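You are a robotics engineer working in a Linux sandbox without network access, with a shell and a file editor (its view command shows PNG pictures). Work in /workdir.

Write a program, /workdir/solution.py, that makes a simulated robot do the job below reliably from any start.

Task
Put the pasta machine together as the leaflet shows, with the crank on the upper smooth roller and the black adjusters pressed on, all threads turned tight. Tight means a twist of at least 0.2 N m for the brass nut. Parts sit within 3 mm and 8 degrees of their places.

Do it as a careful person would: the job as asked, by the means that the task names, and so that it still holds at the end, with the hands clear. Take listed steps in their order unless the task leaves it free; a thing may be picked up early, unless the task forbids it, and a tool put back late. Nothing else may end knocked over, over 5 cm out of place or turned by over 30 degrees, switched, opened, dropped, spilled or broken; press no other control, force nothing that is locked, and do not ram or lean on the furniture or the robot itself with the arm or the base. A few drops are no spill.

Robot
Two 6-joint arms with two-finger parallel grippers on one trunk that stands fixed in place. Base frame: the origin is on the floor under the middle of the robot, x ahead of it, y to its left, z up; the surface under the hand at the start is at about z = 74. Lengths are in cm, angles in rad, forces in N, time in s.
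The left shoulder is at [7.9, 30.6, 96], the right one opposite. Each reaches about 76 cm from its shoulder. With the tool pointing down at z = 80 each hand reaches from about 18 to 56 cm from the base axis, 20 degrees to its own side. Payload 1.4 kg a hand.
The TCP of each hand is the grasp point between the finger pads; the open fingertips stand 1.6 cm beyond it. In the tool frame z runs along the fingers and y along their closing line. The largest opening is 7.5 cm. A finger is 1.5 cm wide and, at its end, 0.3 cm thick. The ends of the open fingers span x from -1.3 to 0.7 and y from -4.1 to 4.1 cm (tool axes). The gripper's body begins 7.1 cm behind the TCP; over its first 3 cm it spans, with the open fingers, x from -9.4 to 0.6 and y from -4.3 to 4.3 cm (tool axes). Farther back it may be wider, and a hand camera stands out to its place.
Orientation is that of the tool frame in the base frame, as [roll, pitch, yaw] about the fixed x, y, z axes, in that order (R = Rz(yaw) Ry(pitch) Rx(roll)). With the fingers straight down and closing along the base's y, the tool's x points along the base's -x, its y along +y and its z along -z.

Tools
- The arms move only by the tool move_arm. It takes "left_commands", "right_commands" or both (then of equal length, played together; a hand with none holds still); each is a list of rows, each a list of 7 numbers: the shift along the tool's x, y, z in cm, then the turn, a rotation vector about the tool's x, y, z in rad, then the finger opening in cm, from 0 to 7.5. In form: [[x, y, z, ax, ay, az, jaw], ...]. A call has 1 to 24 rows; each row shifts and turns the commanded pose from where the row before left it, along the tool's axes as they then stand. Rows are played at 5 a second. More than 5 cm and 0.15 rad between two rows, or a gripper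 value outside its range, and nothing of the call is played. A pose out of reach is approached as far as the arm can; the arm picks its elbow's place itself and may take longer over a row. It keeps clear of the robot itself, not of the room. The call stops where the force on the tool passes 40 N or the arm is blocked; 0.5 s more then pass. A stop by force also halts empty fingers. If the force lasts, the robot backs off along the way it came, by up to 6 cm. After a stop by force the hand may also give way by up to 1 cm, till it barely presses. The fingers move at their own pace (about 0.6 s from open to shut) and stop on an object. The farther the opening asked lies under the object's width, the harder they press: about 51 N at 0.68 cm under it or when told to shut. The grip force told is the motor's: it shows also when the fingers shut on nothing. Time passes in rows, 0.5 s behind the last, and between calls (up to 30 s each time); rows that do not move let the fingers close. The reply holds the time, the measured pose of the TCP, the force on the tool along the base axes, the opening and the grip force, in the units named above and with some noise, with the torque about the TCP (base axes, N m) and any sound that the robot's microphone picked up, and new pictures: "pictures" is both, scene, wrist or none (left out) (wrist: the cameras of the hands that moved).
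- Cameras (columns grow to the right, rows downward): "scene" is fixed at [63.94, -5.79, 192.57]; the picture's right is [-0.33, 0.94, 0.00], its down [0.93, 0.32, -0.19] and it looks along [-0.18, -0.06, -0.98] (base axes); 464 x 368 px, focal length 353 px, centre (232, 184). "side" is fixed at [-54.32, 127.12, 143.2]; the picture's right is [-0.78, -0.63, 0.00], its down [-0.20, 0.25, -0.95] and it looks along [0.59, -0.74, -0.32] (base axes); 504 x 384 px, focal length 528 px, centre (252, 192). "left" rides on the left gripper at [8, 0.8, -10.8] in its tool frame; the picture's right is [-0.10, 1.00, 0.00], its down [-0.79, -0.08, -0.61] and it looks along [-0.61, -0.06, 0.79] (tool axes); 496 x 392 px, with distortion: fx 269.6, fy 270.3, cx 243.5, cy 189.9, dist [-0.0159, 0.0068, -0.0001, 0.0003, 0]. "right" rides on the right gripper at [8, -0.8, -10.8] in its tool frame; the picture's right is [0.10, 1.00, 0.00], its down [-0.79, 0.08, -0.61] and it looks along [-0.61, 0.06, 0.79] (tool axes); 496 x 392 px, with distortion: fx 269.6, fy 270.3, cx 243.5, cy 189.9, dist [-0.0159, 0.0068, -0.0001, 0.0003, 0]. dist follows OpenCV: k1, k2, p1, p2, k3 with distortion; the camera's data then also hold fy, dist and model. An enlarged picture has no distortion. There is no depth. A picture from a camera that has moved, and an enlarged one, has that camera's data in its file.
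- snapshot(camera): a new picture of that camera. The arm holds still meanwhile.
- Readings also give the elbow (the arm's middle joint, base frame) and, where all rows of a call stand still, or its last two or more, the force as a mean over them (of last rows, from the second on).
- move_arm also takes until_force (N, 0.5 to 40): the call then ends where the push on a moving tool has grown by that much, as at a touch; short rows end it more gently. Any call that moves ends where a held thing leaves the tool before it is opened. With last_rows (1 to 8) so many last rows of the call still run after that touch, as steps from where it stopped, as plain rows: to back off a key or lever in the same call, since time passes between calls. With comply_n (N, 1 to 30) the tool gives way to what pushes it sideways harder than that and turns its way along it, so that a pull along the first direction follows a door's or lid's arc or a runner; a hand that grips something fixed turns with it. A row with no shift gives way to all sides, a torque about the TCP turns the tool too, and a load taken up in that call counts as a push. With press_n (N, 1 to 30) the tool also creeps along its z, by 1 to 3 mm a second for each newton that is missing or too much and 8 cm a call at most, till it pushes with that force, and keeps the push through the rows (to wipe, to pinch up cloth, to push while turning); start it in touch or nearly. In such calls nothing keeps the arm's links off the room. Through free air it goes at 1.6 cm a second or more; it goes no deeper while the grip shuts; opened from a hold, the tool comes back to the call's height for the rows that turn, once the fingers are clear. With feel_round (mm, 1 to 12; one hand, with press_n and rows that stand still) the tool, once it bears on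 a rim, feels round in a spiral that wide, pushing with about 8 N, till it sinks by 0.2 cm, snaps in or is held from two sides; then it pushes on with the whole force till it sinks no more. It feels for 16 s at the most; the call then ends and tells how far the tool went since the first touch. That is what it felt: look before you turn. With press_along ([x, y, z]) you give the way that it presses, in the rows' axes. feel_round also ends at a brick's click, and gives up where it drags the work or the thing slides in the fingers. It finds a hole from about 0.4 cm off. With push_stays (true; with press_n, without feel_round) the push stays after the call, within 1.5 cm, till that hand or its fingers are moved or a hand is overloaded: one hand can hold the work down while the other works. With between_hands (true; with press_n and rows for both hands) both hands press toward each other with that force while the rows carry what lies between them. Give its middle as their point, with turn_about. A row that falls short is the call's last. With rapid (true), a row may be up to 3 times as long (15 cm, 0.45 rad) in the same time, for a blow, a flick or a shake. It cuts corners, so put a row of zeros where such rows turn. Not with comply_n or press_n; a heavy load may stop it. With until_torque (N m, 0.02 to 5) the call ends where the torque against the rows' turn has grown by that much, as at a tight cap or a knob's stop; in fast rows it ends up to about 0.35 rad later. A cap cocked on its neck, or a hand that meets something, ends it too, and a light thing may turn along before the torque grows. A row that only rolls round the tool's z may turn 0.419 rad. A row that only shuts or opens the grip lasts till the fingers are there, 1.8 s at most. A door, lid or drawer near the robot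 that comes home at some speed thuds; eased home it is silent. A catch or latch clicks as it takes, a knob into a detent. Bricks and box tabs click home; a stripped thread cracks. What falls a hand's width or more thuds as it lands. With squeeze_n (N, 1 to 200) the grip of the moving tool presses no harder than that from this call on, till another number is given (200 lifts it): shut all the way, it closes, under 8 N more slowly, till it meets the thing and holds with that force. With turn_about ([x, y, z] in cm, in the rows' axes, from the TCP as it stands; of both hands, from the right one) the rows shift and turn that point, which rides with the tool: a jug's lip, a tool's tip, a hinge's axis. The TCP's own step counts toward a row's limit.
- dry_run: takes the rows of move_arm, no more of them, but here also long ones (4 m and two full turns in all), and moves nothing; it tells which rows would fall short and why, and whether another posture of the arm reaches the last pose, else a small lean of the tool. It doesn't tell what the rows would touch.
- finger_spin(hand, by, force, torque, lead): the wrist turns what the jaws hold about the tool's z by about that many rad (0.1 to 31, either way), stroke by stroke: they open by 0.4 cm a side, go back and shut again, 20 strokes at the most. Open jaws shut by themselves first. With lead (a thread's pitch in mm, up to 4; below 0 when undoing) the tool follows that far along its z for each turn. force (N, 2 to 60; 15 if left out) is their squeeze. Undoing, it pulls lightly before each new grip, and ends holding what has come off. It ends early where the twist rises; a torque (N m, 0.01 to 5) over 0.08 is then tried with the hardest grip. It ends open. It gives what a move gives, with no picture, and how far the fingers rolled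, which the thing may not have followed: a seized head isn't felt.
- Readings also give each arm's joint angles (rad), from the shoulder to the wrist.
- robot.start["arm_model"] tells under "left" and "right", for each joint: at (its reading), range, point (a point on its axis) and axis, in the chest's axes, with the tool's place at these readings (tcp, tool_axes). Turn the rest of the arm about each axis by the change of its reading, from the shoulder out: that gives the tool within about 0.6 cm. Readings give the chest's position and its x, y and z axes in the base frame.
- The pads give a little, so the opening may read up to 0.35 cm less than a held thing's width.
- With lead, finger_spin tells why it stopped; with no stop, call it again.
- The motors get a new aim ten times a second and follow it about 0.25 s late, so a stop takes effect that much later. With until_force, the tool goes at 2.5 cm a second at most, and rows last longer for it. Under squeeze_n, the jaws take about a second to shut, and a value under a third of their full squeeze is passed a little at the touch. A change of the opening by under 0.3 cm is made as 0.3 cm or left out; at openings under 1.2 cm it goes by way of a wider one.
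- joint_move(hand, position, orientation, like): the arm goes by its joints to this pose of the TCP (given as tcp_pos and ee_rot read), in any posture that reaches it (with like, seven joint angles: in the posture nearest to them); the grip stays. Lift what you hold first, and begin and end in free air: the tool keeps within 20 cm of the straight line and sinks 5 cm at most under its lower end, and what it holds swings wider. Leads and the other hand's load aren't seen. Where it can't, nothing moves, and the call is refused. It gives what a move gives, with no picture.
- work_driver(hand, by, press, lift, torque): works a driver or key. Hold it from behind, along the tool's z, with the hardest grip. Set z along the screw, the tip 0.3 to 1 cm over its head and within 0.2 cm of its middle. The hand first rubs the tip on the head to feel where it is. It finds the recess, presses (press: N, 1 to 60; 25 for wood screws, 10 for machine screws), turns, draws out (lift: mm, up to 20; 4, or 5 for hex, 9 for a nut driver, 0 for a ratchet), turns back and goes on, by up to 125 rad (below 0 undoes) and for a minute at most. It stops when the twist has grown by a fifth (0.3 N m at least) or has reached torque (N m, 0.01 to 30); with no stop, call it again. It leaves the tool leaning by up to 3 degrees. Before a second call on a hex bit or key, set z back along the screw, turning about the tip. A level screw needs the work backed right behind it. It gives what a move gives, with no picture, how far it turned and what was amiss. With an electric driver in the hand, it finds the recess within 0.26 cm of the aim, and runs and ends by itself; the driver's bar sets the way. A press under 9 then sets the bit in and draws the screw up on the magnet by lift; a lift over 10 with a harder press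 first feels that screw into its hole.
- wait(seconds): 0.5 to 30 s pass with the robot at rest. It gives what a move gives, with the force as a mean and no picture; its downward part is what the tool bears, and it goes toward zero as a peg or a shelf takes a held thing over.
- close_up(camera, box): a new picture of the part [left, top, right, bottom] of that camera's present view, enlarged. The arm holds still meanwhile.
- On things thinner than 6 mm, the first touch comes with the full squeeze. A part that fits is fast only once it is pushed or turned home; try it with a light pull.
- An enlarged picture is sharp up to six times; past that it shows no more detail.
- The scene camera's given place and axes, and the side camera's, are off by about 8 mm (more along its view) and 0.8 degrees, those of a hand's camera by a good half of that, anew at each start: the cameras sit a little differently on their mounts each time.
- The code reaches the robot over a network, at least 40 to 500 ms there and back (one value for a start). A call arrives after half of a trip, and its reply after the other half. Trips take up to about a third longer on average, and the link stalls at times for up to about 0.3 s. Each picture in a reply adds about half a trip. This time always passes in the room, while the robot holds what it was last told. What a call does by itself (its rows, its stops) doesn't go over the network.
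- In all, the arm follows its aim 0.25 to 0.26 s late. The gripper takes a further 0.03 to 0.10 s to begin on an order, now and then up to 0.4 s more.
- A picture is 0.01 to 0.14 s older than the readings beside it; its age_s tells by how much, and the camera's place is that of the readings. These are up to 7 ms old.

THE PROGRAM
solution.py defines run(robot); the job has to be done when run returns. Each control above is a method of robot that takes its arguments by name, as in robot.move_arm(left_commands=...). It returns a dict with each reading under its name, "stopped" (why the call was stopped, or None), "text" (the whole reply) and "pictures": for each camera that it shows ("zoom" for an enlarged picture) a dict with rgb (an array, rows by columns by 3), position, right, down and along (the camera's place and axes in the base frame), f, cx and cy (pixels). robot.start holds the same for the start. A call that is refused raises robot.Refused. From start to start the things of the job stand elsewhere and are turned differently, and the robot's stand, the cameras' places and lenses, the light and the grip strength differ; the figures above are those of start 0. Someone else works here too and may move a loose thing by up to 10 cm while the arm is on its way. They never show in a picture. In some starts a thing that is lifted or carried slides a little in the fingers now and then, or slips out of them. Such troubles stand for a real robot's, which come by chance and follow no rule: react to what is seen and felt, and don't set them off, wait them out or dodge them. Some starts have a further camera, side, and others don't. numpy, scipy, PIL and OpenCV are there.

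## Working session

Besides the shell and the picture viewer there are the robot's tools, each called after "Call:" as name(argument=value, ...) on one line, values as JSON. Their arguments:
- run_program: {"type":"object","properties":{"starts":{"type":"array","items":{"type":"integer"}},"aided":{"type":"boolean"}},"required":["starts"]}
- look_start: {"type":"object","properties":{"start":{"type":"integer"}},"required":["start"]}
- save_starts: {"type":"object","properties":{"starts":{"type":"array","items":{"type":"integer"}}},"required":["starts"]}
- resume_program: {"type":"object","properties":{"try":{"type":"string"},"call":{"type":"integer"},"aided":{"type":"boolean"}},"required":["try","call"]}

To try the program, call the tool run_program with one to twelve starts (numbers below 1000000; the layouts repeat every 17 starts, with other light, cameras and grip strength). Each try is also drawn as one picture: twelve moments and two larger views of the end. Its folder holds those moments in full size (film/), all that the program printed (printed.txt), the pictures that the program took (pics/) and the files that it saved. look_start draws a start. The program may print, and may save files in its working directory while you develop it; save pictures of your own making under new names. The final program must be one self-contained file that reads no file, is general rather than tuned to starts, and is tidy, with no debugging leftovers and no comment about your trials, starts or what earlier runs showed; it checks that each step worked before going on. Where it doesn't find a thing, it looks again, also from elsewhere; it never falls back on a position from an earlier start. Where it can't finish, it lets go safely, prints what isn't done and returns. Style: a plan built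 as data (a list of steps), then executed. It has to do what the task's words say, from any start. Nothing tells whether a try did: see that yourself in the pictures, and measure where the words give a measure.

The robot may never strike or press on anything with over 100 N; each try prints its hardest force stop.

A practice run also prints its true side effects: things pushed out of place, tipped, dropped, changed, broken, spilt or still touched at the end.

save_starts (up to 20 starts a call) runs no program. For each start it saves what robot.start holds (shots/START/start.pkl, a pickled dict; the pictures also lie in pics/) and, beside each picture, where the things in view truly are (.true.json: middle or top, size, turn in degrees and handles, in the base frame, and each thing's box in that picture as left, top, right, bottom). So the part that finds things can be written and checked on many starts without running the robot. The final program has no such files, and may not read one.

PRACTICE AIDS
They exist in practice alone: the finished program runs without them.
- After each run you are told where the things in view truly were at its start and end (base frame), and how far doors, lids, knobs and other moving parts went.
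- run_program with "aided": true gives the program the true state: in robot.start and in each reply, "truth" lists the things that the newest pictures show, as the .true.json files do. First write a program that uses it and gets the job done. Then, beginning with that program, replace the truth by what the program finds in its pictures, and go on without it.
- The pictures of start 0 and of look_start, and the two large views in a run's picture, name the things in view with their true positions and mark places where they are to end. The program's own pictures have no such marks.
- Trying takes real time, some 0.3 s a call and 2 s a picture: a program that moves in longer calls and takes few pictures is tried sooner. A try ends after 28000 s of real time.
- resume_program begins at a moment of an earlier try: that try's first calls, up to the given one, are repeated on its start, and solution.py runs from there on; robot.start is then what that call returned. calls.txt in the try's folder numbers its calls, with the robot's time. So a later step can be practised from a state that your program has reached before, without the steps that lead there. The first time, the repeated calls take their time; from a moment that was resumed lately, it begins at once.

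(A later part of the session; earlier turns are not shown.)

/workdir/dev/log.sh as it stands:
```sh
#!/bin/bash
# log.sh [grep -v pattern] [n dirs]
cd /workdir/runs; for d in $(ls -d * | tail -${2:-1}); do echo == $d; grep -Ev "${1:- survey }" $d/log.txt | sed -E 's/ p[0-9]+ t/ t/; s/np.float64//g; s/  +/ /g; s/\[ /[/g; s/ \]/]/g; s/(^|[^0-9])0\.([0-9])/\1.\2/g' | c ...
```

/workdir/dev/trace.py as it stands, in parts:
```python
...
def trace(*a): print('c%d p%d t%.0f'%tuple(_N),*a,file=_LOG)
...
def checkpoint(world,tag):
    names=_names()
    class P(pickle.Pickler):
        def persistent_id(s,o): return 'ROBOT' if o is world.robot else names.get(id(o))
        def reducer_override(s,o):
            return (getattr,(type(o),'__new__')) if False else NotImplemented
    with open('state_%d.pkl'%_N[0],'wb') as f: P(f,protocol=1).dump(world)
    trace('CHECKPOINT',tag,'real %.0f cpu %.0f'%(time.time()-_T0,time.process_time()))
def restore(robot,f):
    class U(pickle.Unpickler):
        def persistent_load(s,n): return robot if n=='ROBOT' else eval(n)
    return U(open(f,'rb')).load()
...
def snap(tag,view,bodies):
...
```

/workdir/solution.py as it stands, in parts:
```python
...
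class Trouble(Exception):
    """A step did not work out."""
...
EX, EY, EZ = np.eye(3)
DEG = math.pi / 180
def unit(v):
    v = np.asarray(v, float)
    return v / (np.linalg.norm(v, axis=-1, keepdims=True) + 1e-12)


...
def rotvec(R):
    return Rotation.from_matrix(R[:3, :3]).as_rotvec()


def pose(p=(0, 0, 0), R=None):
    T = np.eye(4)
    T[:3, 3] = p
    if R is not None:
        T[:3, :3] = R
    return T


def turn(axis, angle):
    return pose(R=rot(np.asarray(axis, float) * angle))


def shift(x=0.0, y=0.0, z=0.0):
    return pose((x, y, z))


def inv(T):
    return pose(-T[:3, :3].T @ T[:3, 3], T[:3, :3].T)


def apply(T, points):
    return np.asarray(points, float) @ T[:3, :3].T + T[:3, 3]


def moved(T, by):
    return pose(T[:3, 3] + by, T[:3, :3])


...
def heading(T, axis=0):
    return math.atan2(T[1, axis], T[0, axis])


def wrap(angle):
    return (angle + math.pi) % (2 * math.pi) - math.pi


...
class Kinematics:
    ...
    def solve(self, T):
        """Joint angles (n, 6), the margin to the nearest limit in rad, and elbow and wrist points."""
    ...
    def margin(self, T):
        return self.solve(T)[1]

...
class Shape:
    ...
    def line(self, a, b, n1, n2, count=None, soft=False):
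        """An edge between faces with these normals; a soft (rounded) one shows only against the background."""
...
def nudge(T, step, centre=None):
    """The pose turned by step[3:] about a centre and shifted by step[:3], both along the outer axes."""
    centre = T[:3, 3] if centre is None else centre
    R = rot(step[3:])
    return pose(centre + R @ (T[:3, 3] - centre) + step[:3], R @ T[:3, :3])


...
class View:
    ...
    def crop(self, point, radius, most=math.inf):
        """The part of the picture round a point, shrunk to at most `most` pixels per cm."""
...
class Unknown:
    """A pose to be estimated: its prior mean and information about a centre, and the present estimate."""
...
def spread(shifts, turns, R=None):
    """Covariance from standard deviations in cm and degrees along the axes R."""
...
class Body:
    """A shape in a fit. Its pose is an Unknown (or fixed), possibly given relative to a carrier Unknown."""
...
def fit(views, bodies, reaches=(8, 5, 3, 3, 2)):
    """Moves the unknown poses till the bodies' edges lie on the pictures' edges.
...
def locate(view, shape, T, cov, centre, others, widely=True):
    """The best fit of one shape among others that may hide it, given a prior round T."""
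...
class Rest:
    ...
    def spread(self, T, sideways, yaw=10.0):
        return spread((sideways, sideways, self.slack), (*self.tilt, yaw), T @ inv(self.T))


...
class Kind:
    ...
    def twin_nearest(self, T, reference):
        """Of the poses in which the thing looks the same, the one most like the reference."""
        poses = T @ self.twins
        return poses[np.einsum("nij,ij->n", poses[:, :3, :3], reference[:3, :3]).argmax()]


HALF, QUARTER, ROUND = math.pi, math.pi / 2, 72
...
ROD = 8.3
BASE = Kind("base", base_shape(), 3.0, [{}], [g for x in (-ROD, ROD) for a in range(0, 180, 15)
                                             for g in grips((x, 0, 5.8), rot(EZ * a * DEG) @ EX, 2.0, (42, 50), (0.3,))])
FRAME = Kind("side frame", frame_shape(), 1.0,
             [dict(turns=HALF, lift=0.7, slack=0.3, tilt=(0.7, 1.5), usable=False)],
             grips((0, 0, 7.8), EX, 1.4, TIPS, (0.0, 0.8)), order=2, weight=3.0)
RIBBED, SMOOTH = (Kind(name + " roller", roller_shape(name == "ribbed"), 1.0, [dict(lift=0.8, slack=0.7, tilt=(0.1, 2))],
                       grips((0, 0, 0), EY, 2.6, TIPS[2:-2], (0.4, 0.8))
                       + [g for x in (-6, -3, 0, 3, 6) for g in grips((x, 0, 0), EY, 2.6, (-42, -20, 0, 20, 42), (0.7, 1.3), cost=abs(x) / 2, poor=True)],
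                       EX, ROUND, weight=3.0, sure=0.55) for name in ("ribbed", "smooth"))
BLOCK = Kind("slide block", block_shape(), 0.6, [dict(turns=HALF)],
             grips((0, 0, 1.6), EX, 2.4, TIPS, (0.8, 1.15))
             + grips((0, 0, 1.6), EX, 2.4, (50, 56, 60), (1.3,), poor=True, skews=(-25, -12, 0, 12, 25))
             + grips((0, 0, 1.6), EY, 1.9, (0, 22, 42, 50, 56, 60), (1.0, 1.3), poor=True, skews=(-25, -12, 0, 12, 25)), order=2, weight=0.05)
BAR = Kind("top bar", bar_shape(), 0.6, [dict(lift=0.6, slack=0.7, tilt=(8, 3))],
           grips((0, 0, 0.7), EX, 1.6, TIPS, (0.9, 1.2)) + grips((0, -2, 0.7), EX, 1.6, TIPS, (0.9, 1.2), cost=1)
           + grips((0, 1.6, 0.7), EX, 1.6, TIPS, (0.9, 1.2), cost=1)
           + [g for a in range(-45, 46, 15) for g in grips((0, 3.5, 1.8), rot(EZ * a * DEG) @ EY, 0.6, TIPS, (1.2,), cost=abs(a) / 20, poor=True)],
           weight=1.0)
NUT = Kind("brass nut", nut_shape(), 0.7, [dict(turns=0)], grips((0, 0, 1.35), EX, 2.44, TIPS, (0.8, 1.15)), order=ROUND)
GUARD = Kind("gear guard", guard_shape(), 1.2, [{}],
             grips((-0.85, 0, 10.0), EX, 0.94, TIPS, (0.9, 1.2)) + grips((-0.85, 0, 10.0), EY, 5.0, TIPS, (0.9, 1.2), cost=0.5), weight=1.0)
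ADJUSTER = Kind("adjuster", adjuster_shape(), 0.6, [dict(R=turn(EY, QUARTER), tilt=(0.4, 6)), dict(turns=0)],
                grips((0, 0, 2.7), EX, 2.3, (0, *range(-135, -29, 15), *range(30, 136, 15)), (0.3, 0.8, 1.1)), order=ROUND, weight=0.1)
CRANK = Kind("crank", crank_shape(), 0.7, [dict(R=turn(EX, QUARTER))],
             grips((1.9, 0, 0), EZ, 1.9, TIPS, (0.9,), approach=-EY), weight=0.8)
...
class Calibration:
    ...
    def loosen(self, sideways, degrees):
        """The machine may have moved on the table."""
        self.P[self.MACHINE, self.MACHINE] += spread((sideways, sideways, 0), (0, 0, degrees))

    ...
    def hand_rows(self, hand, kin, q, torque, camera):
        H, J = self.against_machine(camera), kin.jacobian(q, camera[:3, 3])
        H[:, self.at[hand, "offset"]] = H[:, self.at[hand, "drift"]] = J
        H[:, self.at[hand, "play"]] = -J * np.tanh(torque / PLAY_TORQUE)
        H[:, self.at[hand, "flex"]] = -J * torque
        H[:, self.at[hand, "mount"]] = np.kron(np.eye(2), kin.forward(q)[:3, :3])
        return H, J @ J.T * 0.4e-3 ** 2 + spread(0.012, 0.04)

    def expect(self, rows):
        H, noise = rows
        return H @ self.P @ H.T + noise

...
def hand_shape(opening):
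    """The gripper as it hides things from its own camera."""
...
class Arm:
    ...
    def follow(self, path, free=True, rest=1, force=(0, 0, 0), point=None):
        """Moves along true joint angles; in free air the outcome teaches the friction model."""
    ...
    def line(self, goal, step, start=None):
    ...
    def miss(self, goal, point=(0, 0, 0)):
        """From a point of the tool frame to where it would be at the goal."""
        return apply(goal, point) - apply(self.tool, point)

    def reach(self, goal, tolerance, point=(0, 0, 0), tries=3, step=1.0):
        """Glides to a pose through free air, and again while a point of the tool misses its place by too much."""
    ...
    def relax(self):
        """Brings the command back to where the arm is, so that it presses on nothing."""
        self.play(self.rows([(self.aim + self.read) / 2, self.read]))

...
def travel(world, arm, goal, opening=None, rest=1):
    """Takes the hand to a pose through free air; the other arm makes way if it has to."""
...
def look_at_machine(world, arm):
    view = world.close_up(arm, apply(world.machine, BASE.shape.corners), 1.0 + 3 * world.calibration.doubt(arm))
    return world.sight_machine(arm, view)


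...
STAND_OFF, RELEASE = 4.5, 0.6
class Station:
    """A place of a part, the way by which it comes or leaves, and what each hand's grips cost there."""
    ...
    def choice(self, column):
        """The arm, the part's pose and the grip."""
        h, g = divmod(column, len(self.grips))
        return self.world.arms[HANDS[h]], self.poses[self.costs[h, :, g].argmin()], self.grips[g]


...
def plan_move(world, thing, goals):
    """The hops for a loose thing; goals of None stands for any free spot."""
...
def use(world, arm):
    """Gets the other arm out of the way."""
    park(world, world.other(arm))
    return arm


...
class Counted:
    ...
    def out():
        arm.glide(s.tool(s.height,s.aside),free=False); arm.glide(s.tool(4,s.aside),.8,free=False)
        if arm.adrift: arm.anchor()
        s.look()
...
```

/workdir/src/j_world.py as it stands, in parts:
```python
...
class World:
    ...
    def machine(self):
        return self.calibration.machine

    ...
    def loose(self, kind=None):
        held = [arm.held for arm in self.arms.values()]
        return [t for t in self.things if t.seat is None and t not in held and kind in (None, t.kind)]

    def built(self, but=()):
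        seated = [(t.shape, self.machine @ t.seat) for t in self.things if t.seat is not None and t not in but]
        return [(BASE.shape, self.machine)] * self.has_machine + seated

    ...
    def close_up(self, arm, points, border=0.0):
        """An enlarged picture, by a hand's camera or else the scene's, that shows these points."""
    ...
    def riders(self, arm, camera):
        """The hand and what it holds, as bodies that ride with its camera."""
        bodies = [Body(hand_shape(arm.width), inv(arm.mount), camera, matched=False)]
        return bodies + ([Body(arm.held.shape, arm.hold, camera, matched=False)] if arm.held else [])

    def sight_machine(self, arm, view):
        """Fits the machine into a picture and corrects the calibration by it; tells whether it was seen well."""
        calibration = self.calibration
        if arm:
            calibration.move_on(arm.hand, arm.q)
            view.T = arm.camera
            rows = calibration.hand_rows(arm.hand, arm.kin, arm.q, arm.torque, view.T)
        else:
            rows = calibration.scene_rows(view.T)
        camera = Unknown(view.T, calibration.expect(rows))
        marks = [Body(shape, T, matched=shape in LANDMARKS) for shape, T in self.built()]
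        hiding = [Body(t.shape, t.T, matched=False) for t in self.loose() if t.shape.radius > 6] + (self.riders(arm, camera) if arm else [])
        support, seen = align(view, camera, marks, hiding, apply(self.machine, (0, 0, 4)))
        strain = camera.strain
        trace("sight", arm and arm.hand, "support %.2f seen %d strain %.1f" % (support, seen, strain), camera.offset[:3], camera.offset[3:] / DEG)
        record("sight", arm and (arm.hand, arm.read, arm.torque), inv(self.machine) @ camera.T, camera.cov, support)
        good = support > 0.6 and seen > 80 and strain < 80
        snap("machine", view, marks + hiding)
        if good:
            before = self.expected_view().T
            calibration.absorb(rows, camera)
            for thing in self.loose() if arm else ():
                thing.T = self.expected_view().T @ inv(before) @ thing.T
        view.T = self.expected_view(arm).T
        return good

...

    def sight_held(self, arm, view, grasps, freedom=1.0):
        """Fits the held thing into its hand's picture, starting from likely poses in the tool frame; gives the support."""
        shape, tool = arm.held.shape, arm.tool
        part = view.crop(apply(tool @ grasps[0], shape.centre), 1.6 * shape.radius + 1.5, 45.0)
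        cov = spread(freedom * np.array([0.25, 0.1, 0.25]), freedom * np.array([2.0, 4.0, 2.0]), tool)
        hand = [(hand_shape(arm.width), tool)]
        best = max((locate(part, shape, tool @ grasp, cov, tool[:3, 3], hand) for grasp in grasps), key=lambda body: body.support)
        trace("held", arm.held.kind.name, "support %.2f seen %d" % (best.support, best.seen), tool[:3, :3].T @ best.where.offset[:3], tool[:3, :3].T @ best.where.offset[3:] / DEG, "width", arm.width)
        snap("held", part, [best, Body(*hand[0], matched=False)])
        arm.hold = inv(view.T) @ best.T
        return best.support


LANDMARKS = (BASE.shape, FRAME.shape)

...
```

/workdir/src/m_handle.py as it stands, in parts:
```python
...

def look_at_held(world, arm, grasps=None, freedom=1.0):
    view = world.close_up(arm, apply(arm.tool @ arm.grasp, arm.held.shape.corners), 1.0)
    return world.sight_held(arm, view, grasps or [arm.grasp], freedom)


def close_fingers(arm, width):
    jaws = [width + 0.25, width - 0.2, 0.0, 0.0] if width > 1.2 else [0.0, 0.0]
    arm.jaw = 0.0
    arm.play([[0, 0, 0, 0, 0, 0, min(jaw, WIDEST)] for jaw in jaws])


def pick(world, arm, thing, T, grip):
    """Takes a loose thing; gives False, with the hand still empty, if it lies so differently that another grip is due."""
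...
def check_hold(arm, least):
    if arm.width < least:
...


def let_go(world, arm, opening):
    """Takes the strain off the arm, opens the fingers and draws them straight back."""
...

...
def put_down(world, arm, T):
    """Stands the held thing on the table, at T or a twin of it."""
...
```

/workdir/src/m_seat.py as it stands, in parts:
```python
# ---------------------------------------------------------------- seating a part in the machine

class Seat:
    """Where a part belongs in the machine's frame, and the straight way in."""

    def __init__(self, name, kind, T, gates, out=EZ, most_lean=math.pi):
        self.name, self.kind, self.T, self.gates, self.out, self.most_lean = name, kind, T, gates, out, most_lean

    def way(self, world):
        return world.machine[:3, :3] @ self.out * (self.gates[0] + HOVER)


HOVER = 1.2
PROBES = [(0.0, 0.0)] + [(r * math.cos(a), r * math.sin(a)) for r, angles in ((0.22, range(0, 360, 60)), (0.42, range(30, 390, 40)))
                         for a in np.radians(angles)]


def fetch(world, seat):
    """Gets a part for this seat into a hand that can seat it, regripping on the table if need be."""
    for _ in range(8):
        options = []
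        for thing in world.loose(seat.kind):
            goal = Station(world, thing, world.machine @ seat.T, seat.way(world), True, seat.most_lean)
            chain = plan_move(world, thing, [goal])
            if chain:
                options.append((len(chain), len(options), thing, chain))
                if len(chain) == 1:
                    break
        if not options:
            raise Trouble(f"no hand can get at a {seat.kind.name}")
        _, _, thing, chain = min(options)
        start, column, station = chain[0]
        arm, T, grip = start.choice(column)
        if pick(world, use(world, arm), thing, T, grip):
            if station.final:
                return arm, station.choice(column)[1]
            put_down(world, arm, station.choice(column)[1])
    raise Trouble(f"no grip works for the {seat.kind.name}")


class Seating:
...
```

```bash
cd /workdir; cat runs/023_start20/solution.py 2>/dev/null | sed -n '/^def main/,$p'; echo ------; cat runs/024_start20/solution.py 2>/dev/null | sed -n '/^def main/,$p'; ls runs/024_start20 runs/021_start20 | head -60; grep -v survey runs/021_start20/log.txt | sed -E 's/ p[0-9]+ t/ t/; s/np.float64//g; s/  +/ /g; s/\[ /[/g; s/ \]/]/g; s/(^|[^0-9])0\.([0-9])/\1.\2/g' | cut -c1-200 | sed -n 1,75p
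```

```text
def main(robot):
    world=restore(robot,'/workdir/runs/022_start20/state_31.pkl')
    seat=SEATS[12]; arm=world.arms['left']; thing=arm.held
    G=NUT.grips[[abs(g.T[2,2]+1)<1e-6 for g in NUT.grips].index(True)].T
    arm.relax(); arm.held=None; arm.load=0; arm.grip(3.7)
    tool=lambda a,h: world.machine@seat.T@shift(z=h)@turn(EZ,-a)@G
    A=np.arange(0,4*math.pi,.05); h=.66
    m=arm.kin.margin(np.array([tool(a,h) for a in A])); n=66
    k=np.argmax([m[i:i+n+1].min() for i in range(len(A)//2)]); a0=A[k]; a1=A[k+n]; trace('range',a0,a1,m[k:k+n+1].min())
    now=-heading(inv(world.machine@seat.T)@arm.tool@inv(G)); now=(a0+a1)/2+wrap(now-(a0+a1)/2)
    def path(a,b,ha,hb):
        c=max(2,math.ceil(abs(b-a)/.144)); return list(arm.kin.solve(np.array([tool(a+(b-a)*s,ha+(hb-ha)*s) for s in np.arange(1,c+1)/c]))[0])
    for k in range(17):
        arm.follow(path(now,a0,h,h)); e0=world.machine[:3,:3].T@arm.miss(tool(a0,h))
        if k%2==0 or k>9:
            v=world.close_up(arm,apply(world.machine@seat.T,[(0,0,1)]),4.5); cam=Unknown(v.T,spread(.15,.4)); bs=[Body(s,T) for s,T in world.built()]+world.riders(arm,cam)
            nut=Body(NUT.shape,Unknown(world.machine@seat.T@shift(z=h),spread((.03,.03,.3),1))); fit([(v,cam)],bs+[nut],(16,12,8,6,4,3,2)); snap('nut',v,bs+[nut])
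            trace('  seen',nut.support,apply(inv(world.machine),nut.T[:3,3])*10)
        jaw={13:1.95,14:1.8,15:0,16:0}.get(k,2.1)
        arm.grip(jaw); h1=max(0,h-.125*3.3/6.283)
        ok=arm.follow(path(a0,a1,h,h1),free=False,force=(0,0,-1.5)); h=h1; now=a1
        r=arm.reply; trace(k,ok,'e0',e0,'e1',world.machine[:3,:3].T@arm.miss(tool(a1,h)),'lag',(arm.aim-arm.read)*1e3,'exp %.0f'%(1e3*arm.friction.lead(-np.ones(6),np.zeros(6))[5]),r['left_moment'],r['left_wrist_force'],r['left_finger_force'],r['left_grip_width'],[l for l in r['text'].split('\n') if 'ound' in l or 'stop' in l])
        arm.grip(3.7)
        if k==8: checkpoint(world,'8')
------
def main(robot):
    world=restore(robot,'/workdir/runs/023_start20/state_60.pkl')
    seat=SEATS[12]; arm=world.arms['left']
    G=NUT.grips[[abs(g.T[2,2]+1)<1e-6 for g in NUT.grips].index(True)].T
    tool=lambda a,h: world.machine@seat.T@shift(z=h)@turn(EZ,-a)@G
    a0,a1,h=1.6,4.9,0.03; now=a1
    def path(a,b,ha,hb,st=.144):
        c=max(2,math.ceil(abs(b-a)/st)); return list(arm.kin.solve(np.array([tool(a+(b-a)*s,ha+(hb-ha)*s) for s in np.arange(1,c+1)/c]))[0])
    def look():
        v=world.close_up(arm,apply(world.machine@seat.T,[(0,0,1)]),4.5); cam=Unknown(v.T,spread(.15,.4)); bs=[Body(s,T) for s,T in world.built()]+world.riders(arm,cam)
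        nut=Body(NUT.shape,Unknown(world.machine@seat.T@shift(z=h),spread((.03,.03,.3),1))); fit([(v,cam)],bs+[nut],(16,12,8,6,4,3,2)); snap('nut',v,bs+[nut])
        trace('  seen %.2f'%nut.support,apply(inv(world.machine),nut.T[:3,3])[2].round(3),cam.offset[3:]/DEG)
    for k in range(9,14):
        arm.follow(path(now,a0,h,h)); look(); arm.grip(2.1); now=a0; out=[]
        for b in ([a1] if k==9 else np.linspace(a0,a1,12)[1:]):
            ok=arm.follow(path(now,b,h,h,.144 if k==9 else .1),free=False,force=(0,0,-1.5)); now=b; r=arm.reply
            out.append((b,r['left_moment'][2],(arm.aim-arm.read)[5]*1e3,*r['left_wrist_force'][:2],r['left_finger_force'],r['left_grip_width']))
            if r['left_moment'][2]>.62 or not ok: break
        trace(k,ok,'\n',np.array(out).T)
        arm.relax(); arm.grip(3.7)
        if r['left_moment'][2]>.62 or not ok: break
    look()
runs/021_start20:
calls.txt
film
film.png
log.txt
ov
pics
printed.txt
rec.pkl
solution.py
state_130.pkl
state_152.pkl
state_172.pkl
state_203.pkl
state_22.pkl
state_40.pkl
state_57.pkl
state_76.pkl

runs/024_start20:
calls.txt
film
film.png
log.txt
ov
pics
printed.txt
rec.pkl
solution.py
c0 t0 ===== the upper smooth roller
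c3 t362 thing smooth roller score .81 [-.12 .47 -.85] turn 1.5 [61.77 47.93 75.28]
c3 t362 pick left smooth roller off .96 1.5 room -.12 margin .49
c5 t365 thing smooth roller score .81 [.04 -.12 -.03] turn .2 [61.81 47.81 75.24]
c5 t365 pick left smooth roller off .13 .2 room .19 margin .51
c10 t373 held smooth roller support .77 seen 180 [.02 -.06 -.02] [.07 -.25 -.36] width 2.55
c13 t382 sight left support .77 seen 262 strain 1.0 [-.02 .02 -.02] [.09 .06 -.06]
c13 t382 held smooth roller support .81 seen 167 [.09 0. -.02] [.03 .86 .05] width 2.55
c16 t386 lower 2.2 [0. 0. 0.] -> [-.04 -.07 2.05] [-.28 .07 .14] [-.2, -.8, -1.9]
c17 t388 lower .0 [-.04 -.07 0.] -> [-.07 -.01 .05] [-.08 .04 .01] [-.1, .3, -1.3]
c18 t390 lower -1.3 [-.07 -.01 0.] -> [-.13 .08 -.1] [-.03 -0. .08] [-1.3, 1.5, 9.3]
c22 t394 inspect smooth roller support .86 seen 131 [-.03 -.02 .1] [-0. -.03 -.01] sd [.02 .15 .09]
c22 t394 CHECKPOINT the upper smooth roller real 37 cpu 4
c22 t394 ===== the upper ribbed roller
c24 t399 thing ribbed roller score .55 [-.35 .32 .47] turn 1.2 [48.9 40.1 76.63]
c24 t399 pick left ribbed roller off .67 1.2 room 1.15 margin .45
c29 t408 held ribbed roller support .82 seen 180 [-.11 -.03 -.05] [.15 .35 .18] width 2.55
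c31 t413 sight left support .77 seen 219 strain 2.6 [.05 .04 .02] [.03 -.12 .08]
c31 t413 held ribbed roller support .84 seen 179 [-0. -0. .01] [.02 -.05 .06] width 2.55
c34 t418 lower 2.2 [0. 0. 0.] -> [-.16 .02 2.27] [.05 .04 .21] [1.2, -.6, -1.7]
c35 t420 lower .0 [-.16 .02 0.] -> [-.18 -.03 .4] [-.18 .16 .08] [.3, -.4, 1.9]
c36 t422 lower -1.3 [-.18 -.03 0.] -> [-.12 .02 .25] [.24 .05 .01] [-1.3, -2.2, 12.6]
c40 t426 inspect ribbed roller support .77 seen 190 [-.11 .04 .13] [.01 .39 .36] sd [.03 .05 .16]
c40 t426 CHECKPOINT the upper ribbed roller real 69 cpu 6
c40 t426 ===== the rear slide block at the guard end
c42 t430 thing slide block score .90 [-.1 .14 -.02] turn 1.1 [39.36 25.11 75.09]
c42 t430 pick left slide block off .18 1.1 room 1.04 margin .58
c47 t438 held slide block support .76 seen 157 [-.05 -.05 .05] [.3 .48 -.16] width 2.3
c49 t443 sight left support .79 seen 295 strain 1.5 [-.03 -.07 -0.] [-.05 .02 -0.]
c49 t443 held slide block support .80 seen 122 [.01 0. 0.] [-.07 -.67 -0.] width 2.3
c51 t447 lower .6 [0. 0. 0.] -> [-.01 -.13 1.01] [-.19 .14 .01] [-.7, -.5, .8]
c52 t448 lower -.4 [-.01 -.13 0.] -> [-.1 -.16 -.05] [-.25 -.06 .08] [-.1, .4, 5.4]
c53 t450 lower -1.3 [-.1 -.16 0.] -> [.01 -.13 -.03] [.15 -.12 .05] [.7, -.4, 11.0]
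c57 t454 inspect slide block support .89 seen 145 [-.02 -.08 .01] [1.25 -.18 -.09] sd [.14 .07 .15]
c57 t454 CHECKPOINT the rear slide block at the guard end real 96 cpu 7
c57 t454 ===== the rear slide block at the crank end
c59 t458 thing slide block score .53 [-.13 -.02 -.1] turn .2 [47.04 25.52 75.]
c59 t458 pick left slide block off .17 .2 room .82 margin .81
c65 t467 held slide block support .77 seen 153 [.02 -.06 .01] [.11 -.42 .02] width 2.3
c67 t472 sight left support .78 seen 165 strain .2 [.02 .01 .01] [.01 -.01 .02]
c67 t472 held slide block support .80 seen 133 [0. -.01 -0.] [.02 -.03 0.] width 2.3
c70 t476 lower 2.6 [0. 0. 0.] -> [-.02 -.12 2.57] [-.16 .03 -.08] [.1, -.6, 1.2]
c71 t478 lower .6 [-.01 -.06 0.] -> [-.07 .08 .43] [-.02 .06 .19] [.1, -.6, .4]
c72 t480 lower -1.3 [-.07 .08 0.] -> [.13 .09 .07] [.32 .1 -.5] [-1.4, .9, 11.5]
c76 t484 inspect slide block support .89 seen 114 [.04 -.04 0.] [1.99 -.09 -.07] sd [.17 .06 .1]
c76 t484 CHECKPOINT the rear slide block at the crank end real 124 cpu 9
c76 t484 ===== the front slide block at the guard end
c79 t493 thing slide block score .78 [-.08 -.29 -.09] turn 1.1 [52.88 -40.65 75.01]
c79 t493 pick right slide block off .31 1.1 room .88 margin .96
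c85 t501 held slide block support .64 seen 163 [-.1 .02 -.07] [.1 .25 -.22] width 2.27
c87 t507 sight right support .58 seen 500 strain .9 [.05 -.04 .01] [-.01 -.04 -.04]
c87 t507 held slide block support .66 seen 137 [-0. -.01 .01] [.04 -.28 -.04] width 2.27
c90 t512 lower .6 [0. 0. 0.] -> [-.06 -.24 1.93] [-.06 .53 .15] [.8, 2.8, 3.7]
c91 t514 lower 2.6 [.22 0. 0.] -> [.21 -.03 2.8] [.13 .28 -0.] [-3.0, -3.4, -1.5]
c92 t516 lower .6 [.22 0. 0.] -> [.28 -.21 1.99] [.05 .36 .07] [-1.4, .7, 8.4]
c93 t517 lower 2.6 [.11 .19 0.] -> [.1 .15 2.69] [.21 .48 .12] [-3.0, -3.0, -1.4]
c94 t519 lower .6 [.11 .19 0.] -> [.17 .06 2.22] [.21 .37 .05] [-.6, 1.5, 10.4]
c95 t520 lower 2.6 [-.11 .19 0.] -> [-.21 .35 2.77] [.24 .39 .07] [-2.1, -1.9, -.7]
c96 t522 lower .6 [-.11 .19 0.] -> [-.05 .3 2.21] [.52 .76 -.06] [1.6, 2.4, 2.7]
c97 t523 lower 2.6 [-.22 0. 0.] -> [-.08 .31 2.79] [.33 .42 -.44] [-1.7, -4.4, -2.1]
c98 t526 lower .6 [-.22 0. 0.] -> [.02 .18 2.23] [.32 .46 -.22] [.4, .9, 10.7]
c99 t526 lower 2.6 [-.11 -.19 0.] -> [.07 .24 2.83] [.36 .29 -.55] [-3.0, -2.6, -1.2]
c100 t529 lower .6 [-.11 -.19 0.] -> [.04 .12 2.21] [.5 .47 .01] [-.5, -.4, 6.3]
c101 t530 lower 2.6 [.11 -.19 0.] -> [.17 -.05 2.41] [-.01 .35 -.04] [-2.5, -3.7, -.9]
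c102 t532 lower .6 [.11 -.19 0.] -> [.26 -.32 1.35] [-.27 -.2 .05] [-1.0, -.8, 5.7]
c103 t534 lower -.4 [.26 -.32 0.] -> [.23 -.29 1.32] [.36 .62 -.07] [1.5, 2.0, 3.8]
c104 t535 lower 1.6 [.48 -.32 0.] -> [.38 -.33 1.69] [.14 .37 -.05] [-2.6, -3.1, -2.0]
c105 t537 lower -.4 [.48 -.32 0.] -> [.38 -.28 1.33] [.24 .37 .05] [-.6, 1.0, 9.7]
c106 t538 lower 1.6 [.37 -.13 0.] -> [.45 -.31 1.58] [-.23 -.23 .06] [-3.1, -2.5, -.4]
c107 t540 lower -.4 [.37 -.13 0.] -> [.38 -.29 1.33] [.01 .26 .09] [-.8, 1.2, 11.2]
c108 t541 lower 1.6 [.15 -.13 0.] -> [.35 -.37 1.53] [-.26 -.22 .13] [-3.8, -3.8, -.2]
c109 t543 lower -.4 [.15 -.13 0.] -> [.34 -.31 1.34] [-.19 -.17 -.01] [-1.7, .2, 9.2]
c110 t544 lower 1.6 [.04 -.32 0.] -> [.39 -.29 1.48] [-.28 -.17 -.36] [-2.0, -2.1, -.2]
c111 t546 lower -.4 [.04 -.32 0.] -> [.29 -.33 1.34] [.04 -.27 -.3] [-1.1, -.4, 8.6]
c112 t548 lower 1.6 [.15 -.51 0.] -> [.36 -.3 1.36] [.08 -.19 -.27] [1.6, 1.6, -.7]
```

```bash
cd /workdir; python3 - <<'EOF'
import re
p='src/j_world.py'; s=open(p).read()
old=s[s.index("    def sight_held("):s.index("LANDMARKS = ")]
new='''    def sight_held(self, arm, view, poses, cov):
        """Fits the held thing into its hand's picture, starting from likely poses; gives the best fit."""
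        shape = arm.held.shape
        part = view.crop(apply(poses[0], shape.centre), 1.6 * shape.radius + 1.5, 45.0)
        others = [(hand_shape(arm.width), arm.tool)] + self.built()
        best = max((locate(part, shape, T, cov[0], cov[1], others) for T in poses), key=lambda body: body.support)
        trace("held", arm.held.kind.name, "support %.2f seen %d" % (best.support, best.seen), arm.tool[:3, :3].T @ best.where.offset[:3], arm.tool[:3, :3].T @ best.where.offset[3:] / DEG, "width", arm.width)
        snap("held", part, [best] + [Body(s, T, matched=False) for s, T in others])
        return best


'''
s=s.replace(old,new).replace("LANDMARKS = (BASE.shape, FRAME.shape)","LANDMARKS = (BASE.shape, FRAME.shape, BAR.shape)")
s=s.replace("poses, cov):\n        \"\"\"Fits the held","poses, cov, pivot):\n        \"\"\"Fits the held").replace("cov[0], cov[1], others","cov, pivot, others")
s=s.replace("good = support > 0.6 and seen > 80 and strain < 80","good = seen > 80 and support > (0.48 if strain < 12 else 0.6) and strain < 80")
open(p,'w').write(s)

p='src/m_handle.py'; s=open(p).read()
old=s[s.index("def look_at_held("):s.index("def close_fingers")]
new='''def look_at_held(world, arm, grasps=None, freedom=1.0, view=None):
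    """Finds how the held thing sits in the fingers, searching more widely if it has slid."""
    view = view or world.close_up(arm, apply(arm.tool @ arm.grasp, arm.held.shape.corners), 1.5)
    poses, fits = [arm.tool @ grasp for grasp in grasps or [arm.grasp]], []
    for scale in (freedom, 3.0):
        cov = spread(scale * np.array([0.25, 0.1, 0.25]), scale * np.array([2.0, 4.0, 2.0]), arm.tool)
        fits.append(world.sight_held(arm, view, poses, cov, arm.tool[:3, 3]))
        if fits[0].support > 0.62:
            break
    best = fits[-1] if fits[-1].support > fits[0].support + 0.06 else fits[0]
    if best.support > 0.35:
        arm.hold = inv(view.T) @ best.T
    return best.support


'''
s=s.replace(old,new)
open(p,'w').write(s)

p='src/m_seat.py'; s=open(p).read()
head='''# ---------------------------------------------------------------- seating a part in the machine

class Seat:
    """Where a part belongs in the machine's frame, and the straight way in.

    gates are the heights over the seat at which the part can catch, rest is the height to which it sinks by itself,
    and shy is an offset that keeps it off its neighbours till the last gate."""

    def __init__(self, name, kind, T, gates, out=EZ, rest=0.0, shy=(0, 0, 0), most_lean=math.pi):
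        self.name, self.kind, self.T, self.gates, self.out = name, kind, T, gates, out
        self.rest, self.shy, self.most_lean = rest, np.array(shy, float), most_lean

    def station(self, world, thing, **options):
        way = world.machine[:3, :3] @ self.out * (self.gates[0] + HOVER)
        return Station(world, thing, world.machine @ self.T, way, True, self.most_lean, **options)


HOVER = 1.2
PROBES = [0.065 * math.sqrt(max(0, k - 2)) * np.array([math.cos(2.4 * k), math.sin(2.4 * k)]) for k in range(30)]


def fetch(world, seat):
    """Gets a part for this seat into a hand that can seat it, regripping on the table if need be."""
    for _ in range(8):
        options = []
        for thing in world.loose(seat.kind):
            chain = plan_move(world, thing, [seat.station(world, thing)])
            if chain:
                options.append((len(chain), len(options), thing, chain))
                if len(chain) == 1:
                    break
        if not options:
            raise Trouble(f"no hand can get at a {seat.kind.name}")
        _, _, thing, chain = min(options)
        start, column, station = chain[0]
        arm, T, grip = start.choice(column)
        if pick(world, use(world, arm), thing, T, grip):
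            if station.final:
                return arm, station.choice(column)[1]
            put_down(world, arm, station.choice(column)[1])
    raise Trouble(f"no grip works for the {seat.kind.name}")


class Seating:
    """A held part on its way into a seat."""

    def __init__(self, world, arm, seat, T):
        self.world, self.arm, self.seat = world, arm, seat
        self.T = seat.kind.twin_nearest(seat.T, inv(world.machine) @ T)
        self.across = np.array([axis for axis in np.eye(3) if not axis @ seat.out])

    def tool(self, height, aside=(0, 0, 0), twist=0.0):
        """The tool's pose with the part at this height over its seat."""
        T = nudge(self.T, np.concatenate([height * self.seat.out + aside, twist * self.seat.out]))
        return self.world.machine @ T @ inv(self.arm.grasp)

    @property
    def place(self):
        """The offset of the part's tip from its seat, in the machine's axes."""
        return (inv(self.world.machine) @ self.arm.tool @ self.arm.grasp)[:3, 3] - self.T[:3, 3]

    @property
    def height(self):
        return self.place @ self.seat.out

    @property
    def aside(self):
        return self.place - self.height * self.seat.out

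    @property
    def tilt(self):
        return rotvec(inv(self.world.machine) @ self.arm.tool @ self.arm.grasp @ inv(self.T))

    def picture(self):
        """A picture of the part and its seat, already used to place the machine."""
        world, arm = self.world, self.arm
        around = apply(world.machine, self.T[:3, 3] + np.array([(x, y, z) for x in (-4, 4) for y in (-6, 6) for z in (-3, 2)]))
        view = world.close_up(arm, np.vstack([apply(arm.tool @ arm.grasp, arm.held.shape.corners), around]), 1.0)
        world.sight_machine(arm, view)
        return view

    def fit_part(self, view, offset, along, sideways):
        """Fits the part near this offset from its seat, with given doubts along its way in and across it."""
        world, arm = self.world, self.arm
        T = arm.tool @ arm.grasp
        T = pose(apply(world.machine, self.T[:3, 3] + offset), T[:3, :3])
        cov = spread(np.where(self.seat.out, along, sideways), 1.5, world.machine)
        return world.sight_held(arm, view, [T], cov, T[:3, 3])

    def look_in_touch(self, gate):
        """A part that rests on a gate is at a known height, which leaves no doubt about its distance from the camera."""
        view = self.picture()
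        ray = unit(self.place + self.T[:3, 3] - apply(inv(self.world.machine), view.T[:3, 3]))
        slope = ray @ self.seat.out
        offset = self.place + ray * (gate - self.height) * slope / (slope ** 2 + 0.03)
        body = self.fit_part(view, offset, 0.05 + 0.01 * self.seat.kind.shape.radius, 0.2)
        if body.support > 0.45:
            self.arm.hold = inv(view.T) @ body.T
        trace("  in touch", self.place, self.tilt / DEG)

    def move(self, heights, aside, twist=0.0, step=0.6, **options):
        path, start = [], self.arm.tool
        for height in np.atleast_1d(heights):
            path += self.arm.line(self.tool(height, aside, twist), step, start)
            start = self.tool(height, aside, twist)
        done = self.arm.follow(path, **{"free": False, **options})
        check_hold(self.arm, 0.25)
        trace("  move", np.array(heights), aside, "%.1f" % (twist / DEG), "->", self.place, self.tilt / DEG, self.arm.reply[self.arm.hand + "_wrist_force"])
        return done

    def approach(self):
        travel(self.world, self.arm, self.tool(self.seat.gates[0] + HOVER, self.seat.shy), rest=2)
        check_hold(self.arm, 0.25)
        look_at_held(self.world, self.arm, freedom=0.5, view=self.picture())

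    def is_past(self, gate):
        floor = max(g for g in (*self.seat.gates, self.seat.rest) if g < gate)
        return self.height < gate - min(0.55 * (gate - floor), 0.7)

    def pass_gate(self, gate):
        """Taps the part down at places round the believed one till it sinks past a height at which it can catch."""
        first = gate == self.seat.gates[0]
        on_rod = not first and self.seat.kind in (FRAME, BAR)
        for count, probe in enumerate(PROBES):
            aside, twist = (np.zeros(3), probe[0] / 6) if on_rod else (probe @ self.across, 0.0)
            if count:
                self.move([gate + 0.9, gate + 0.5] if first else gate + 0.55, aside, twist)
            for _ in range(2):
                if self.height < gate + 0.2 or np.linalg.norm(self.aside - aside) > 0.1:
                    self.move(gate + 0.45, aside, twist, free=first and self.height > gate + 0.3)
            self.move([gate, gate - 1.3], aside, twist, 0.45)
            if not self.is_past(gate):
                self.look_in_touch(gate if abs(self.height - gate) < 0.4 else self.height)
            if self.is_past(gate):
                return
        raise Trouble(f"{self.seat.name} does not go in")

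    def sink_to(self, height, aside):
        while self.height > height + 0.6:
            before = self.height
            self.move(max(height, before - 3.5), aside, step=0.9)
            if self.height > before - 0.2:
                self.move(before - 2.5, self.aside / 2, step=0.5)
                if self.height > before - 0.3:
                    raise Trouble(f"{self.seat.name} jams")

    def insert(self):
        for gate in self.seat.gates:
            self.sink_to(gate + 0.5, self.seat.shy)
            if not self.is_past(gate):
                self.pass_gate(gate)
        self.sink_to(self.seat.rest + 0.3, self.aside / 2)
        self.arm.load = 0.0
        self.move(self.seat.rest - 1.2, self.aside / 2, step=0.45)

    def release(self):
        thing = self.arm.held
        thing.seat = self.T
        let_go(self.world, self.arm, self.arm.width + RELEASE + 0.1)
        return thing


def measure(world, arm, thing, out=EZ, height=0.0):
    """How far a hand's camera shows a part out of its seat, and how well the picture bears that out."""
    T = world.machine @ moved(thing.seat, height * out)
    view = world.close_up(arm, apply(T, thing.shape.corners), 4.0)
    rows = world.calibration.hand_rows(arm.hand, arm.kin, arm.q, arm.torque, view.T)
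    camera = Unknown(view.T, world.calibration.expect(rows) + spread(0.1, 0.2))
    others = [Body(shape, P) for shape, P in world.built([thing])] + world.riders(arm, camera)
    fit([(view, camera)], others + [Body(thing.shape, T, matched=False)], (16, 12, 8, 5, 3, 2))
    cov = spread(np.where(out, 0.3, 0.04), 1.0, world.machine)
    body = locate(view, thing.shape, T, cov, T[:3, 3], [(b.shape, b.T) for b in others])
    offset = (inv(world.machine) @ body.T - thing.seat)[:3, 3]
    trace("measure", thing.kind.name, "support %.2f seen %d" % (body.support, body.seen), offset, world.machine[:3, :3].T @ body.where.offset[3:] / DEG)
    snap("measure", view, others + [body])
    return offset @ out, body.support


def install(world, seat):
    arm, T = fetch(world, seat)
    seating = Seating(world, arm, seat, T)
    seating.approach()
    seating.insert()
    measure(world, arm, seating.release(), seat.out, seat.rest)


ENDS = (("guard", -ROD), ("crank", ROD))
SEATS = ([Seat(f"the side frame at the {end} end", FRAME, shift(x, 0, 1.2), (12.0, 0.62)) for end, x in ENDS]
         + [Seat(f"the {tier} {kind.name}", kind, shift(0, y, z), (11.8 - z,))
            for tier, z in (("lower", 5.5), ("upper", 8.1)) for kind, y in ((SMOOTH, 3.5), (RIBBED, -3.5))]
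         + [Seat(f"the {side} slide block at the {end} end", BLOCK, shift(x, y, 8.7), (2.1, 1.1))
            for side, y in (("rear", 3.5), ("front", -3.5)) for end, x in ENDS]
         + [Seat(f"the top bar at the {end} end", BAR, shift(x, 0, 10.8), (2.4, 0.6)) for end, x in ENDS]
         + [Seat(f"the brass nut at the {end} end", NUT, shift(x, 0, 11.95), (1.25,), rest=0.67, most_lean=2 * DEG) for end, x in ENDS]
         + [Seat("the gear guard", GUARD, shift(-11.3, 0, 1.2), (10.8, 0.62), shy=(-0.3, 0, 0))]
         + [Seat(f"the adjuster at the {end} end", ADJUSTER, shift(x, 3.5, 12.0), (1.0,)) for end, x in ENDS]
         + [Seat("the crank", CRANK, shift(9.1, 3.5, 8.1) @ turn(EX, QUARTER), (2.1,), out=EX)])
'''
open(p,'w').write(head)

open('src/m_thread.py','w').write('''# ---------------------------------------------------------------- turning the nuts

PITCH, STROKE = 0.125, 3.3
NUT_GRIP = next(g for g in NUT.grips if g.T[2, 2] < -0.999)


class Screwing:
    """A hand over a nut that sits on its thread; angles count clockwise from above."""

    OPEN, LIGHT, TIGHT = 3.7, 2.1, 0.3

    def __init__(self, world, arm, nut, height):
        self.world, self.arm, self.nut, self.height = world, arm, nut, height
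        angles, span = np.arange(0, 4 * math.pi, 0.05), round(STROKE / 0.05) + 1
        margins = arm.kin.margin(np.array([self.tool(angle) for angle in angles]))
        least = [margins[k:k + span].min() for k in range(len(angles) // 2)]
        self.first, self.margin = angles[np.argmax(least)], max(least)
        self.last = self.first + STROKE

    def tool(self, angle):
        return self.world.machine @ self.nut.seat @ shift(z=self.height) @ turn(EZ, -angle) @ NUT_GRIP.T

    @property
    def angle(self):
        middle = self.first + STROKE / 2
        return middle + wrap(-heading(inv(self.world.machine @ self.nut.seat) @ self.arm.tool @ inv(NUT_GRIP.T)) - middle)

    @property
    def twist(self):
        return self.arm.reply[self.arm.hand + "_moment"][2]

    def swing(self, start, end, **options):
        count = max(2, math.ceil(abs(end - start) / 0.144))
        tools = np.array([self.tool(angle) for angle in np.linspace(start, end, count + 1)[1:]])
        if not self.arm.follow(list(self.arm.kin.solve(tools)[0]), **options):
            raise Trouble("the hand was stopped at a nut")

    def drive(self, start, end):
        self.height = max(0.0, self.height - PITCH * (end - start) / (2 * math.pi))
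        self.swing(start, end, free=False, force=(0, 0, -1.5))
        trace("  drive %.2f h %.2f" % (end, self.height), self.twist, "%.3f" % (self.arm.aim - self.arm.read)[5], self.arm.reply[self.arm.hand + "_wrist_force"], self.arm.reply[self.arm.hand + "_finger_force"], self.arm.width,
              self.world.machine[:3, :3].T @ self.arm.miss(self.tool(end)))

    def regrip(self, angle, opening, look=True):
        """Opens the fingers, turns them back, measures the nut's height and closes them again."""
        arm = self.arm
        arm.grip(self.OPEN)
        self.swing(self.angle, angle)
        if look:
            self.world.sight_machine(arm, self.world.close_up(arm, apply(self.world.machine @ self.nut.seat, (0, 0, -2)), 8.0))
            height, support = measure(self.world, arm, self.nut, EZ, self.height)
            self.height = max(0.0, height) if support > 0.45 else self.height
        arm.reach(self.tool(angle), 0.15, tries=2) if np.linalg.norm(arm.miss(self.tool(angle))) > 0.15 else None
        arm.grip(opening)
        if not 1.6 < arm.width < 2.9:
            raise Trouble("the fingers do not find the nut")

    def run_down(self):
        """Turns the nut with a light grip till it meets the bar; gives the twist that the free nut takes."""
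        for count in range(24):
            self.regrip(self.first, self.LIGHT, count % 3 == 0 or self.height < 0.25)
            angles = np.linspace(self.first, self.last, 2 if self.height > 0.17 else 8)
            for start, end in zip(angles, angles[1:]):
                self.drive(start, end)
                if self.height < 0.1 and self.twist > np.median(self.free) + 0.11:
                    return
                self.free.append(self.twist)
        raise Trouble("a nut does not run down its thread")

    def tighten(self):
        self.free = []
        self.run_down()
        angle, free = self.first + 1.0, np.median(self.free)
        self.arm.relax()
        self.regrip(angle, 0.0)
        for _ in range(6):
            self.drive(angle, angle + 0.12)
            angle += 0.12
            if self.twist > free + self.TIGHT:
                break
        trace("tight", self.twist, free)
        let_go(self.world, self.arm, self.OPEN)


def install_nut(world, seat):
    arm, T = fetch(world, seat)
    seating = Seating(world, arm, seat, T)
    seating.approach()
    seating.insert()
    nut, nut.seat = arm.held, seating.T
    arm.relax()
    arm.held = None
    Screwing(world, arm, nut, seat.rest).tighten()
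    world.calibration.loosen(0.3, 1.5)
    look_at_machine(world, arm)
    measure(world, arm, nut)
''')
EOF
sed -i 's/    nut, nut.seat = arm.held, seating.T/    nut = arm.held\n    nut.seat = seating.T/' src/m_thread.py
grep -n "sight_held" src/*; cat dev/build.py
cat > /tmp/x.py <<'EOF'
def main(robot):
    world=restore(robot,'/workdir/runs/021_start20/state_76.pkl')
    for k in range(8,15):
        trace('=====',SEATS[k].name)
        (install_nut if SEATS[k].kind is NUT else install)(world,SEATS[k])
        checkpoint(world,SEATS[k].name)
EOF
python3 dev/build.py dev/trace.py /tmp/x.py; python3 -m pyflakes solution.py 2>/dev/null | head
```

```text
src/j_world.py:215:    def sight_held(self, arm, view, poses, cov, pivot):
src/m_handle.py:13:        fits.append(world.sight_held(arm, view, poses, cov, arm.tool[:3, 3]))
src/m_seat.py:88:        return world.sight_held(arm, view, [T], cov, T[:3, 3])
#!/usr/bin/env python3
"""build.py [extra files...]: concatenates src/*.py (+extras) into solution.py"""
import sys,glob
fs=sorted(glob.glob('/workdir/src/*.py'))+sys.argv[1:]
open('/workdir/solution.py','w').write('\n\n\n'.join(open(f).read().strip('\n') for f in fs)+'\n')
```

Call:
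resume_program(try="021_start20", call=283)

```text
start 20: the program ran to its end; ended at 536 s after 30 calls; force stops 0; side effects: none; picture: runs/026_start20/film.png
truly, at the start (base frame, cm): machine base middle [57.3, 5.9, 80.6], turned -92.0 degrees; smooth roller middle [44.0, 38.6, 76.6], turned -85.0 degrees; ribbed roller middle [50.5, 39.1, 76.6], turned -85.0 degrees; smooth roller middle [63.4, 46.7, 75.5], turned 43.0 degrees; ribbed roller middle [37.5, 38.0, 76.6], turned -85.0 degrees; slide block middle [40.6, 24.5, 75.0], turned -6.0 degrees; slide block middle [45.8, 10.5, 75.0], turned -22.0 degrees; side frame middle [60.2, -20.1, 79.9], turned -93.0 degrees; top bar middle [43.3, -20.8, 76.3], turned -88.0 degrees; slide block middle [44.4, -9.0, 75.0], turned 2.0 degrees; slide block middle [44.4, 19.4, 75.0], turned -94.0 degrees; side frame middle [59.9, -27.0, 79.9], turned -93.0 degrees; top bar middle [41.9, -26.8, 76.3], turned -103.0 degrees; gear guard middle [66.6, 26.5, 79.4], turned 119.0 degrees; crank handle middle [40.8, 1.5, 75.0], turned -90.0 degrees; brass nut middle [56.2, -12.5, 74.9], turned -134.0 degrees
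truly, at the end (base frame, cm): machine base middle [45.2, 1.8, 80.6], turned -94.0 degrees; smooth roller middle [48.6, -0.9, 79.5], turned -93.0 degrees; ribbed roller middle [41.7, -0.2, 82.1], turned -93.0 degrees; smooth roller middle [48.6, -0.8, 82.1], turned -93.0 degrees; ribbed roller middle [41.6, -0.2, 79.5], turned -93.0 degrees; slide block middle [49.1, 8.1, 83.6], turned 86.0 degrees; slide block middle [48.1, -8.6, 83.6], turned 86.0 degrees; side frame middle [45.6, 8.3, 80.3], turned -94.0 degrees; top bar middle [43.3, -20.8, 76.3], turned -88.0 degrees; slide block middle [42.1, 8.5, 83.6], turned -94.0 degrees; slide block middle [44.4, 19.4, 75.0], turned -94.0 degrees; side frame middle [44.6, -8.3, 80.3], turned -94.0 degrees; top bar middle [41.9, -26.8, 76.3], turned -103.0 degrees; gear guard middle [66.6, 26.5, 79.4], turned 119.0 degrees; crank handle middle [42.3, -45.5, 75.0], turned 150.0 degrees; brass nut middle [56.2, -12.5, 74.9], turned -134.0 degrees
CRASH
```

```bash
cd /workdir; dev/log.sh
```

```text
== 026_start20
c0 t0 ===== the front slide block at the guard end
c3 t493 thing slide block score .81 [-.08 -.3 -.03] turn 1.2 [52.87 -40.66 75.03]
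c3 t493 pick right slide block off .30 1.2 room .95 margin .96
c9 t502 held slide block support .81 seen 146 [-.14 .01 -.06] [.33 .18 -.24] width 2.3
c11 t508 sight right support .79 seen 480 strain 1.8 [.01 -.09 0.] [-.09 .03 .03]
c11 t508 held slide block support .84 seen 124 [-.01 0. .02] [.06 -.45 -.06] width 2.3
c12 t510 move 2.5500000000000003 [0. 0. 0.] .0 -> [-.01 -.14 2.41] [.03 -.2 .09] [3.1, 3.2, .2]
c13 t511 move 2.5500000000000003 [0. 0. 0.] .0 -> [.07 -.08 2.37] [-.23 -.07 .04] [-2.6, -2.5, -.8]
c14 t513 move [2.1 .8] [0. 0. 0.] .0 -> [-.05 .01 2.16] [.41 .57 .01] [2.1, 2.7, 3.1]
c15 t513 sight right support .80 seen 469 strain .6 [-.03 0. .01] [-.03 .05 .05]
c15 t513 held slide block support .84 seen 117 [-.03 -.01 .01] [.05 -.34 -.03] width 2.3
c15 t513 in touch [-.07 .1 2.1] [.72 .49 .06]
c16 t514 move [3. 2.6] [0. 0. 0.] .0 -> [-.13 .13 3.08] [.44 .49 .01] [.9, 2.7, -.2]
c17 t516 move 2.5500000000000003 [0. 0. 0.] .0 -> [.21 -.16 2.24] [-.21 -.29 .07] [-.6, -2.0, .6]
c18 t517 move 2.5500000000000003 [0. 0. 0.] .0 -> [.14 -.15 2.22] [-.09 -.24 .07] [-2.5, -3.3, -.4]
c19 t519 move [2.1 .8] [0. 0. 0.] .0 -> [.04 -.11 1.17] [-.29 -.01 0.] [1.9, 3.1, .3]
c20 t520 move 1.55 [0. 0. 0.] .0 -> [.09 -.1 1.16] [-.15 -.12 -.01] [-3.3, -2.8, -1.3]
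c21 t520 move 1.55 [0. 0. 0.] .0 -> [.09 -.13 1.37] [-.35 -.26 .11] [-2.1, -2.5, -.1]
c22 t522 move [1.1 -.2] [0. 0. 0.] .0 -> [.04 -.13 .18] [-.21 -.07 .04] [-1.3, .2, 4.1]
c23 t524 move -1.2 [.02 -.07 0.] .0 -> [.02 -.11 .15] [.14 .25 .02] [-1.4, 1.3, 9.9]
c27 t528 measure slide block support .79 seen 122 [0. 0. .04] [-0. .15 -0.]
c27 t528 CHECKPOINT the front slide block at the guard end real 59 cpu 2
c27 t528 ===== the front slide block at the crank end
c30 t536 thing slide block score .23 [-.12 .01 .02] turn 1.5 [43.22 19.95 75.09]
c30 t536 Traceback (most recent call last):
 File "solution.py", line 2532, in run
 try: main(Counted(robot))
 ~~~~^^^^^^^^^^^^^^^^
 File "solution.py", line 2554, in main
 (install_nut if SEATS[k].kind is NUT else install)(world,SEATS[k])
 ~~~~~~~~~~~~~~~~~~~~~~~~~~~~~~~~~~~~~~~~~~~~~~~~~~^^^^^^^^^^^^^^^^
 File "solution.py", line 2253, in install
 arm, T = fetch(world, seat)
 ~~~~~^^^^^^^^^^^^^
 File "solution.py", line 2110, in fetch
 if pick(world, use(world, arm), thing, T, grip):
 ~~~~^^^^^^^^^^^^^^^^^^^^^^^^^^^^^^^^^^^^^^^^
 File "solution.py", line 2008, in pick
 raise Lost(f"the {kind.name} is not where it was")
<run_path>.Lost: the slide block is not where it was

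c30 t536 END real 65 cpu 3
```

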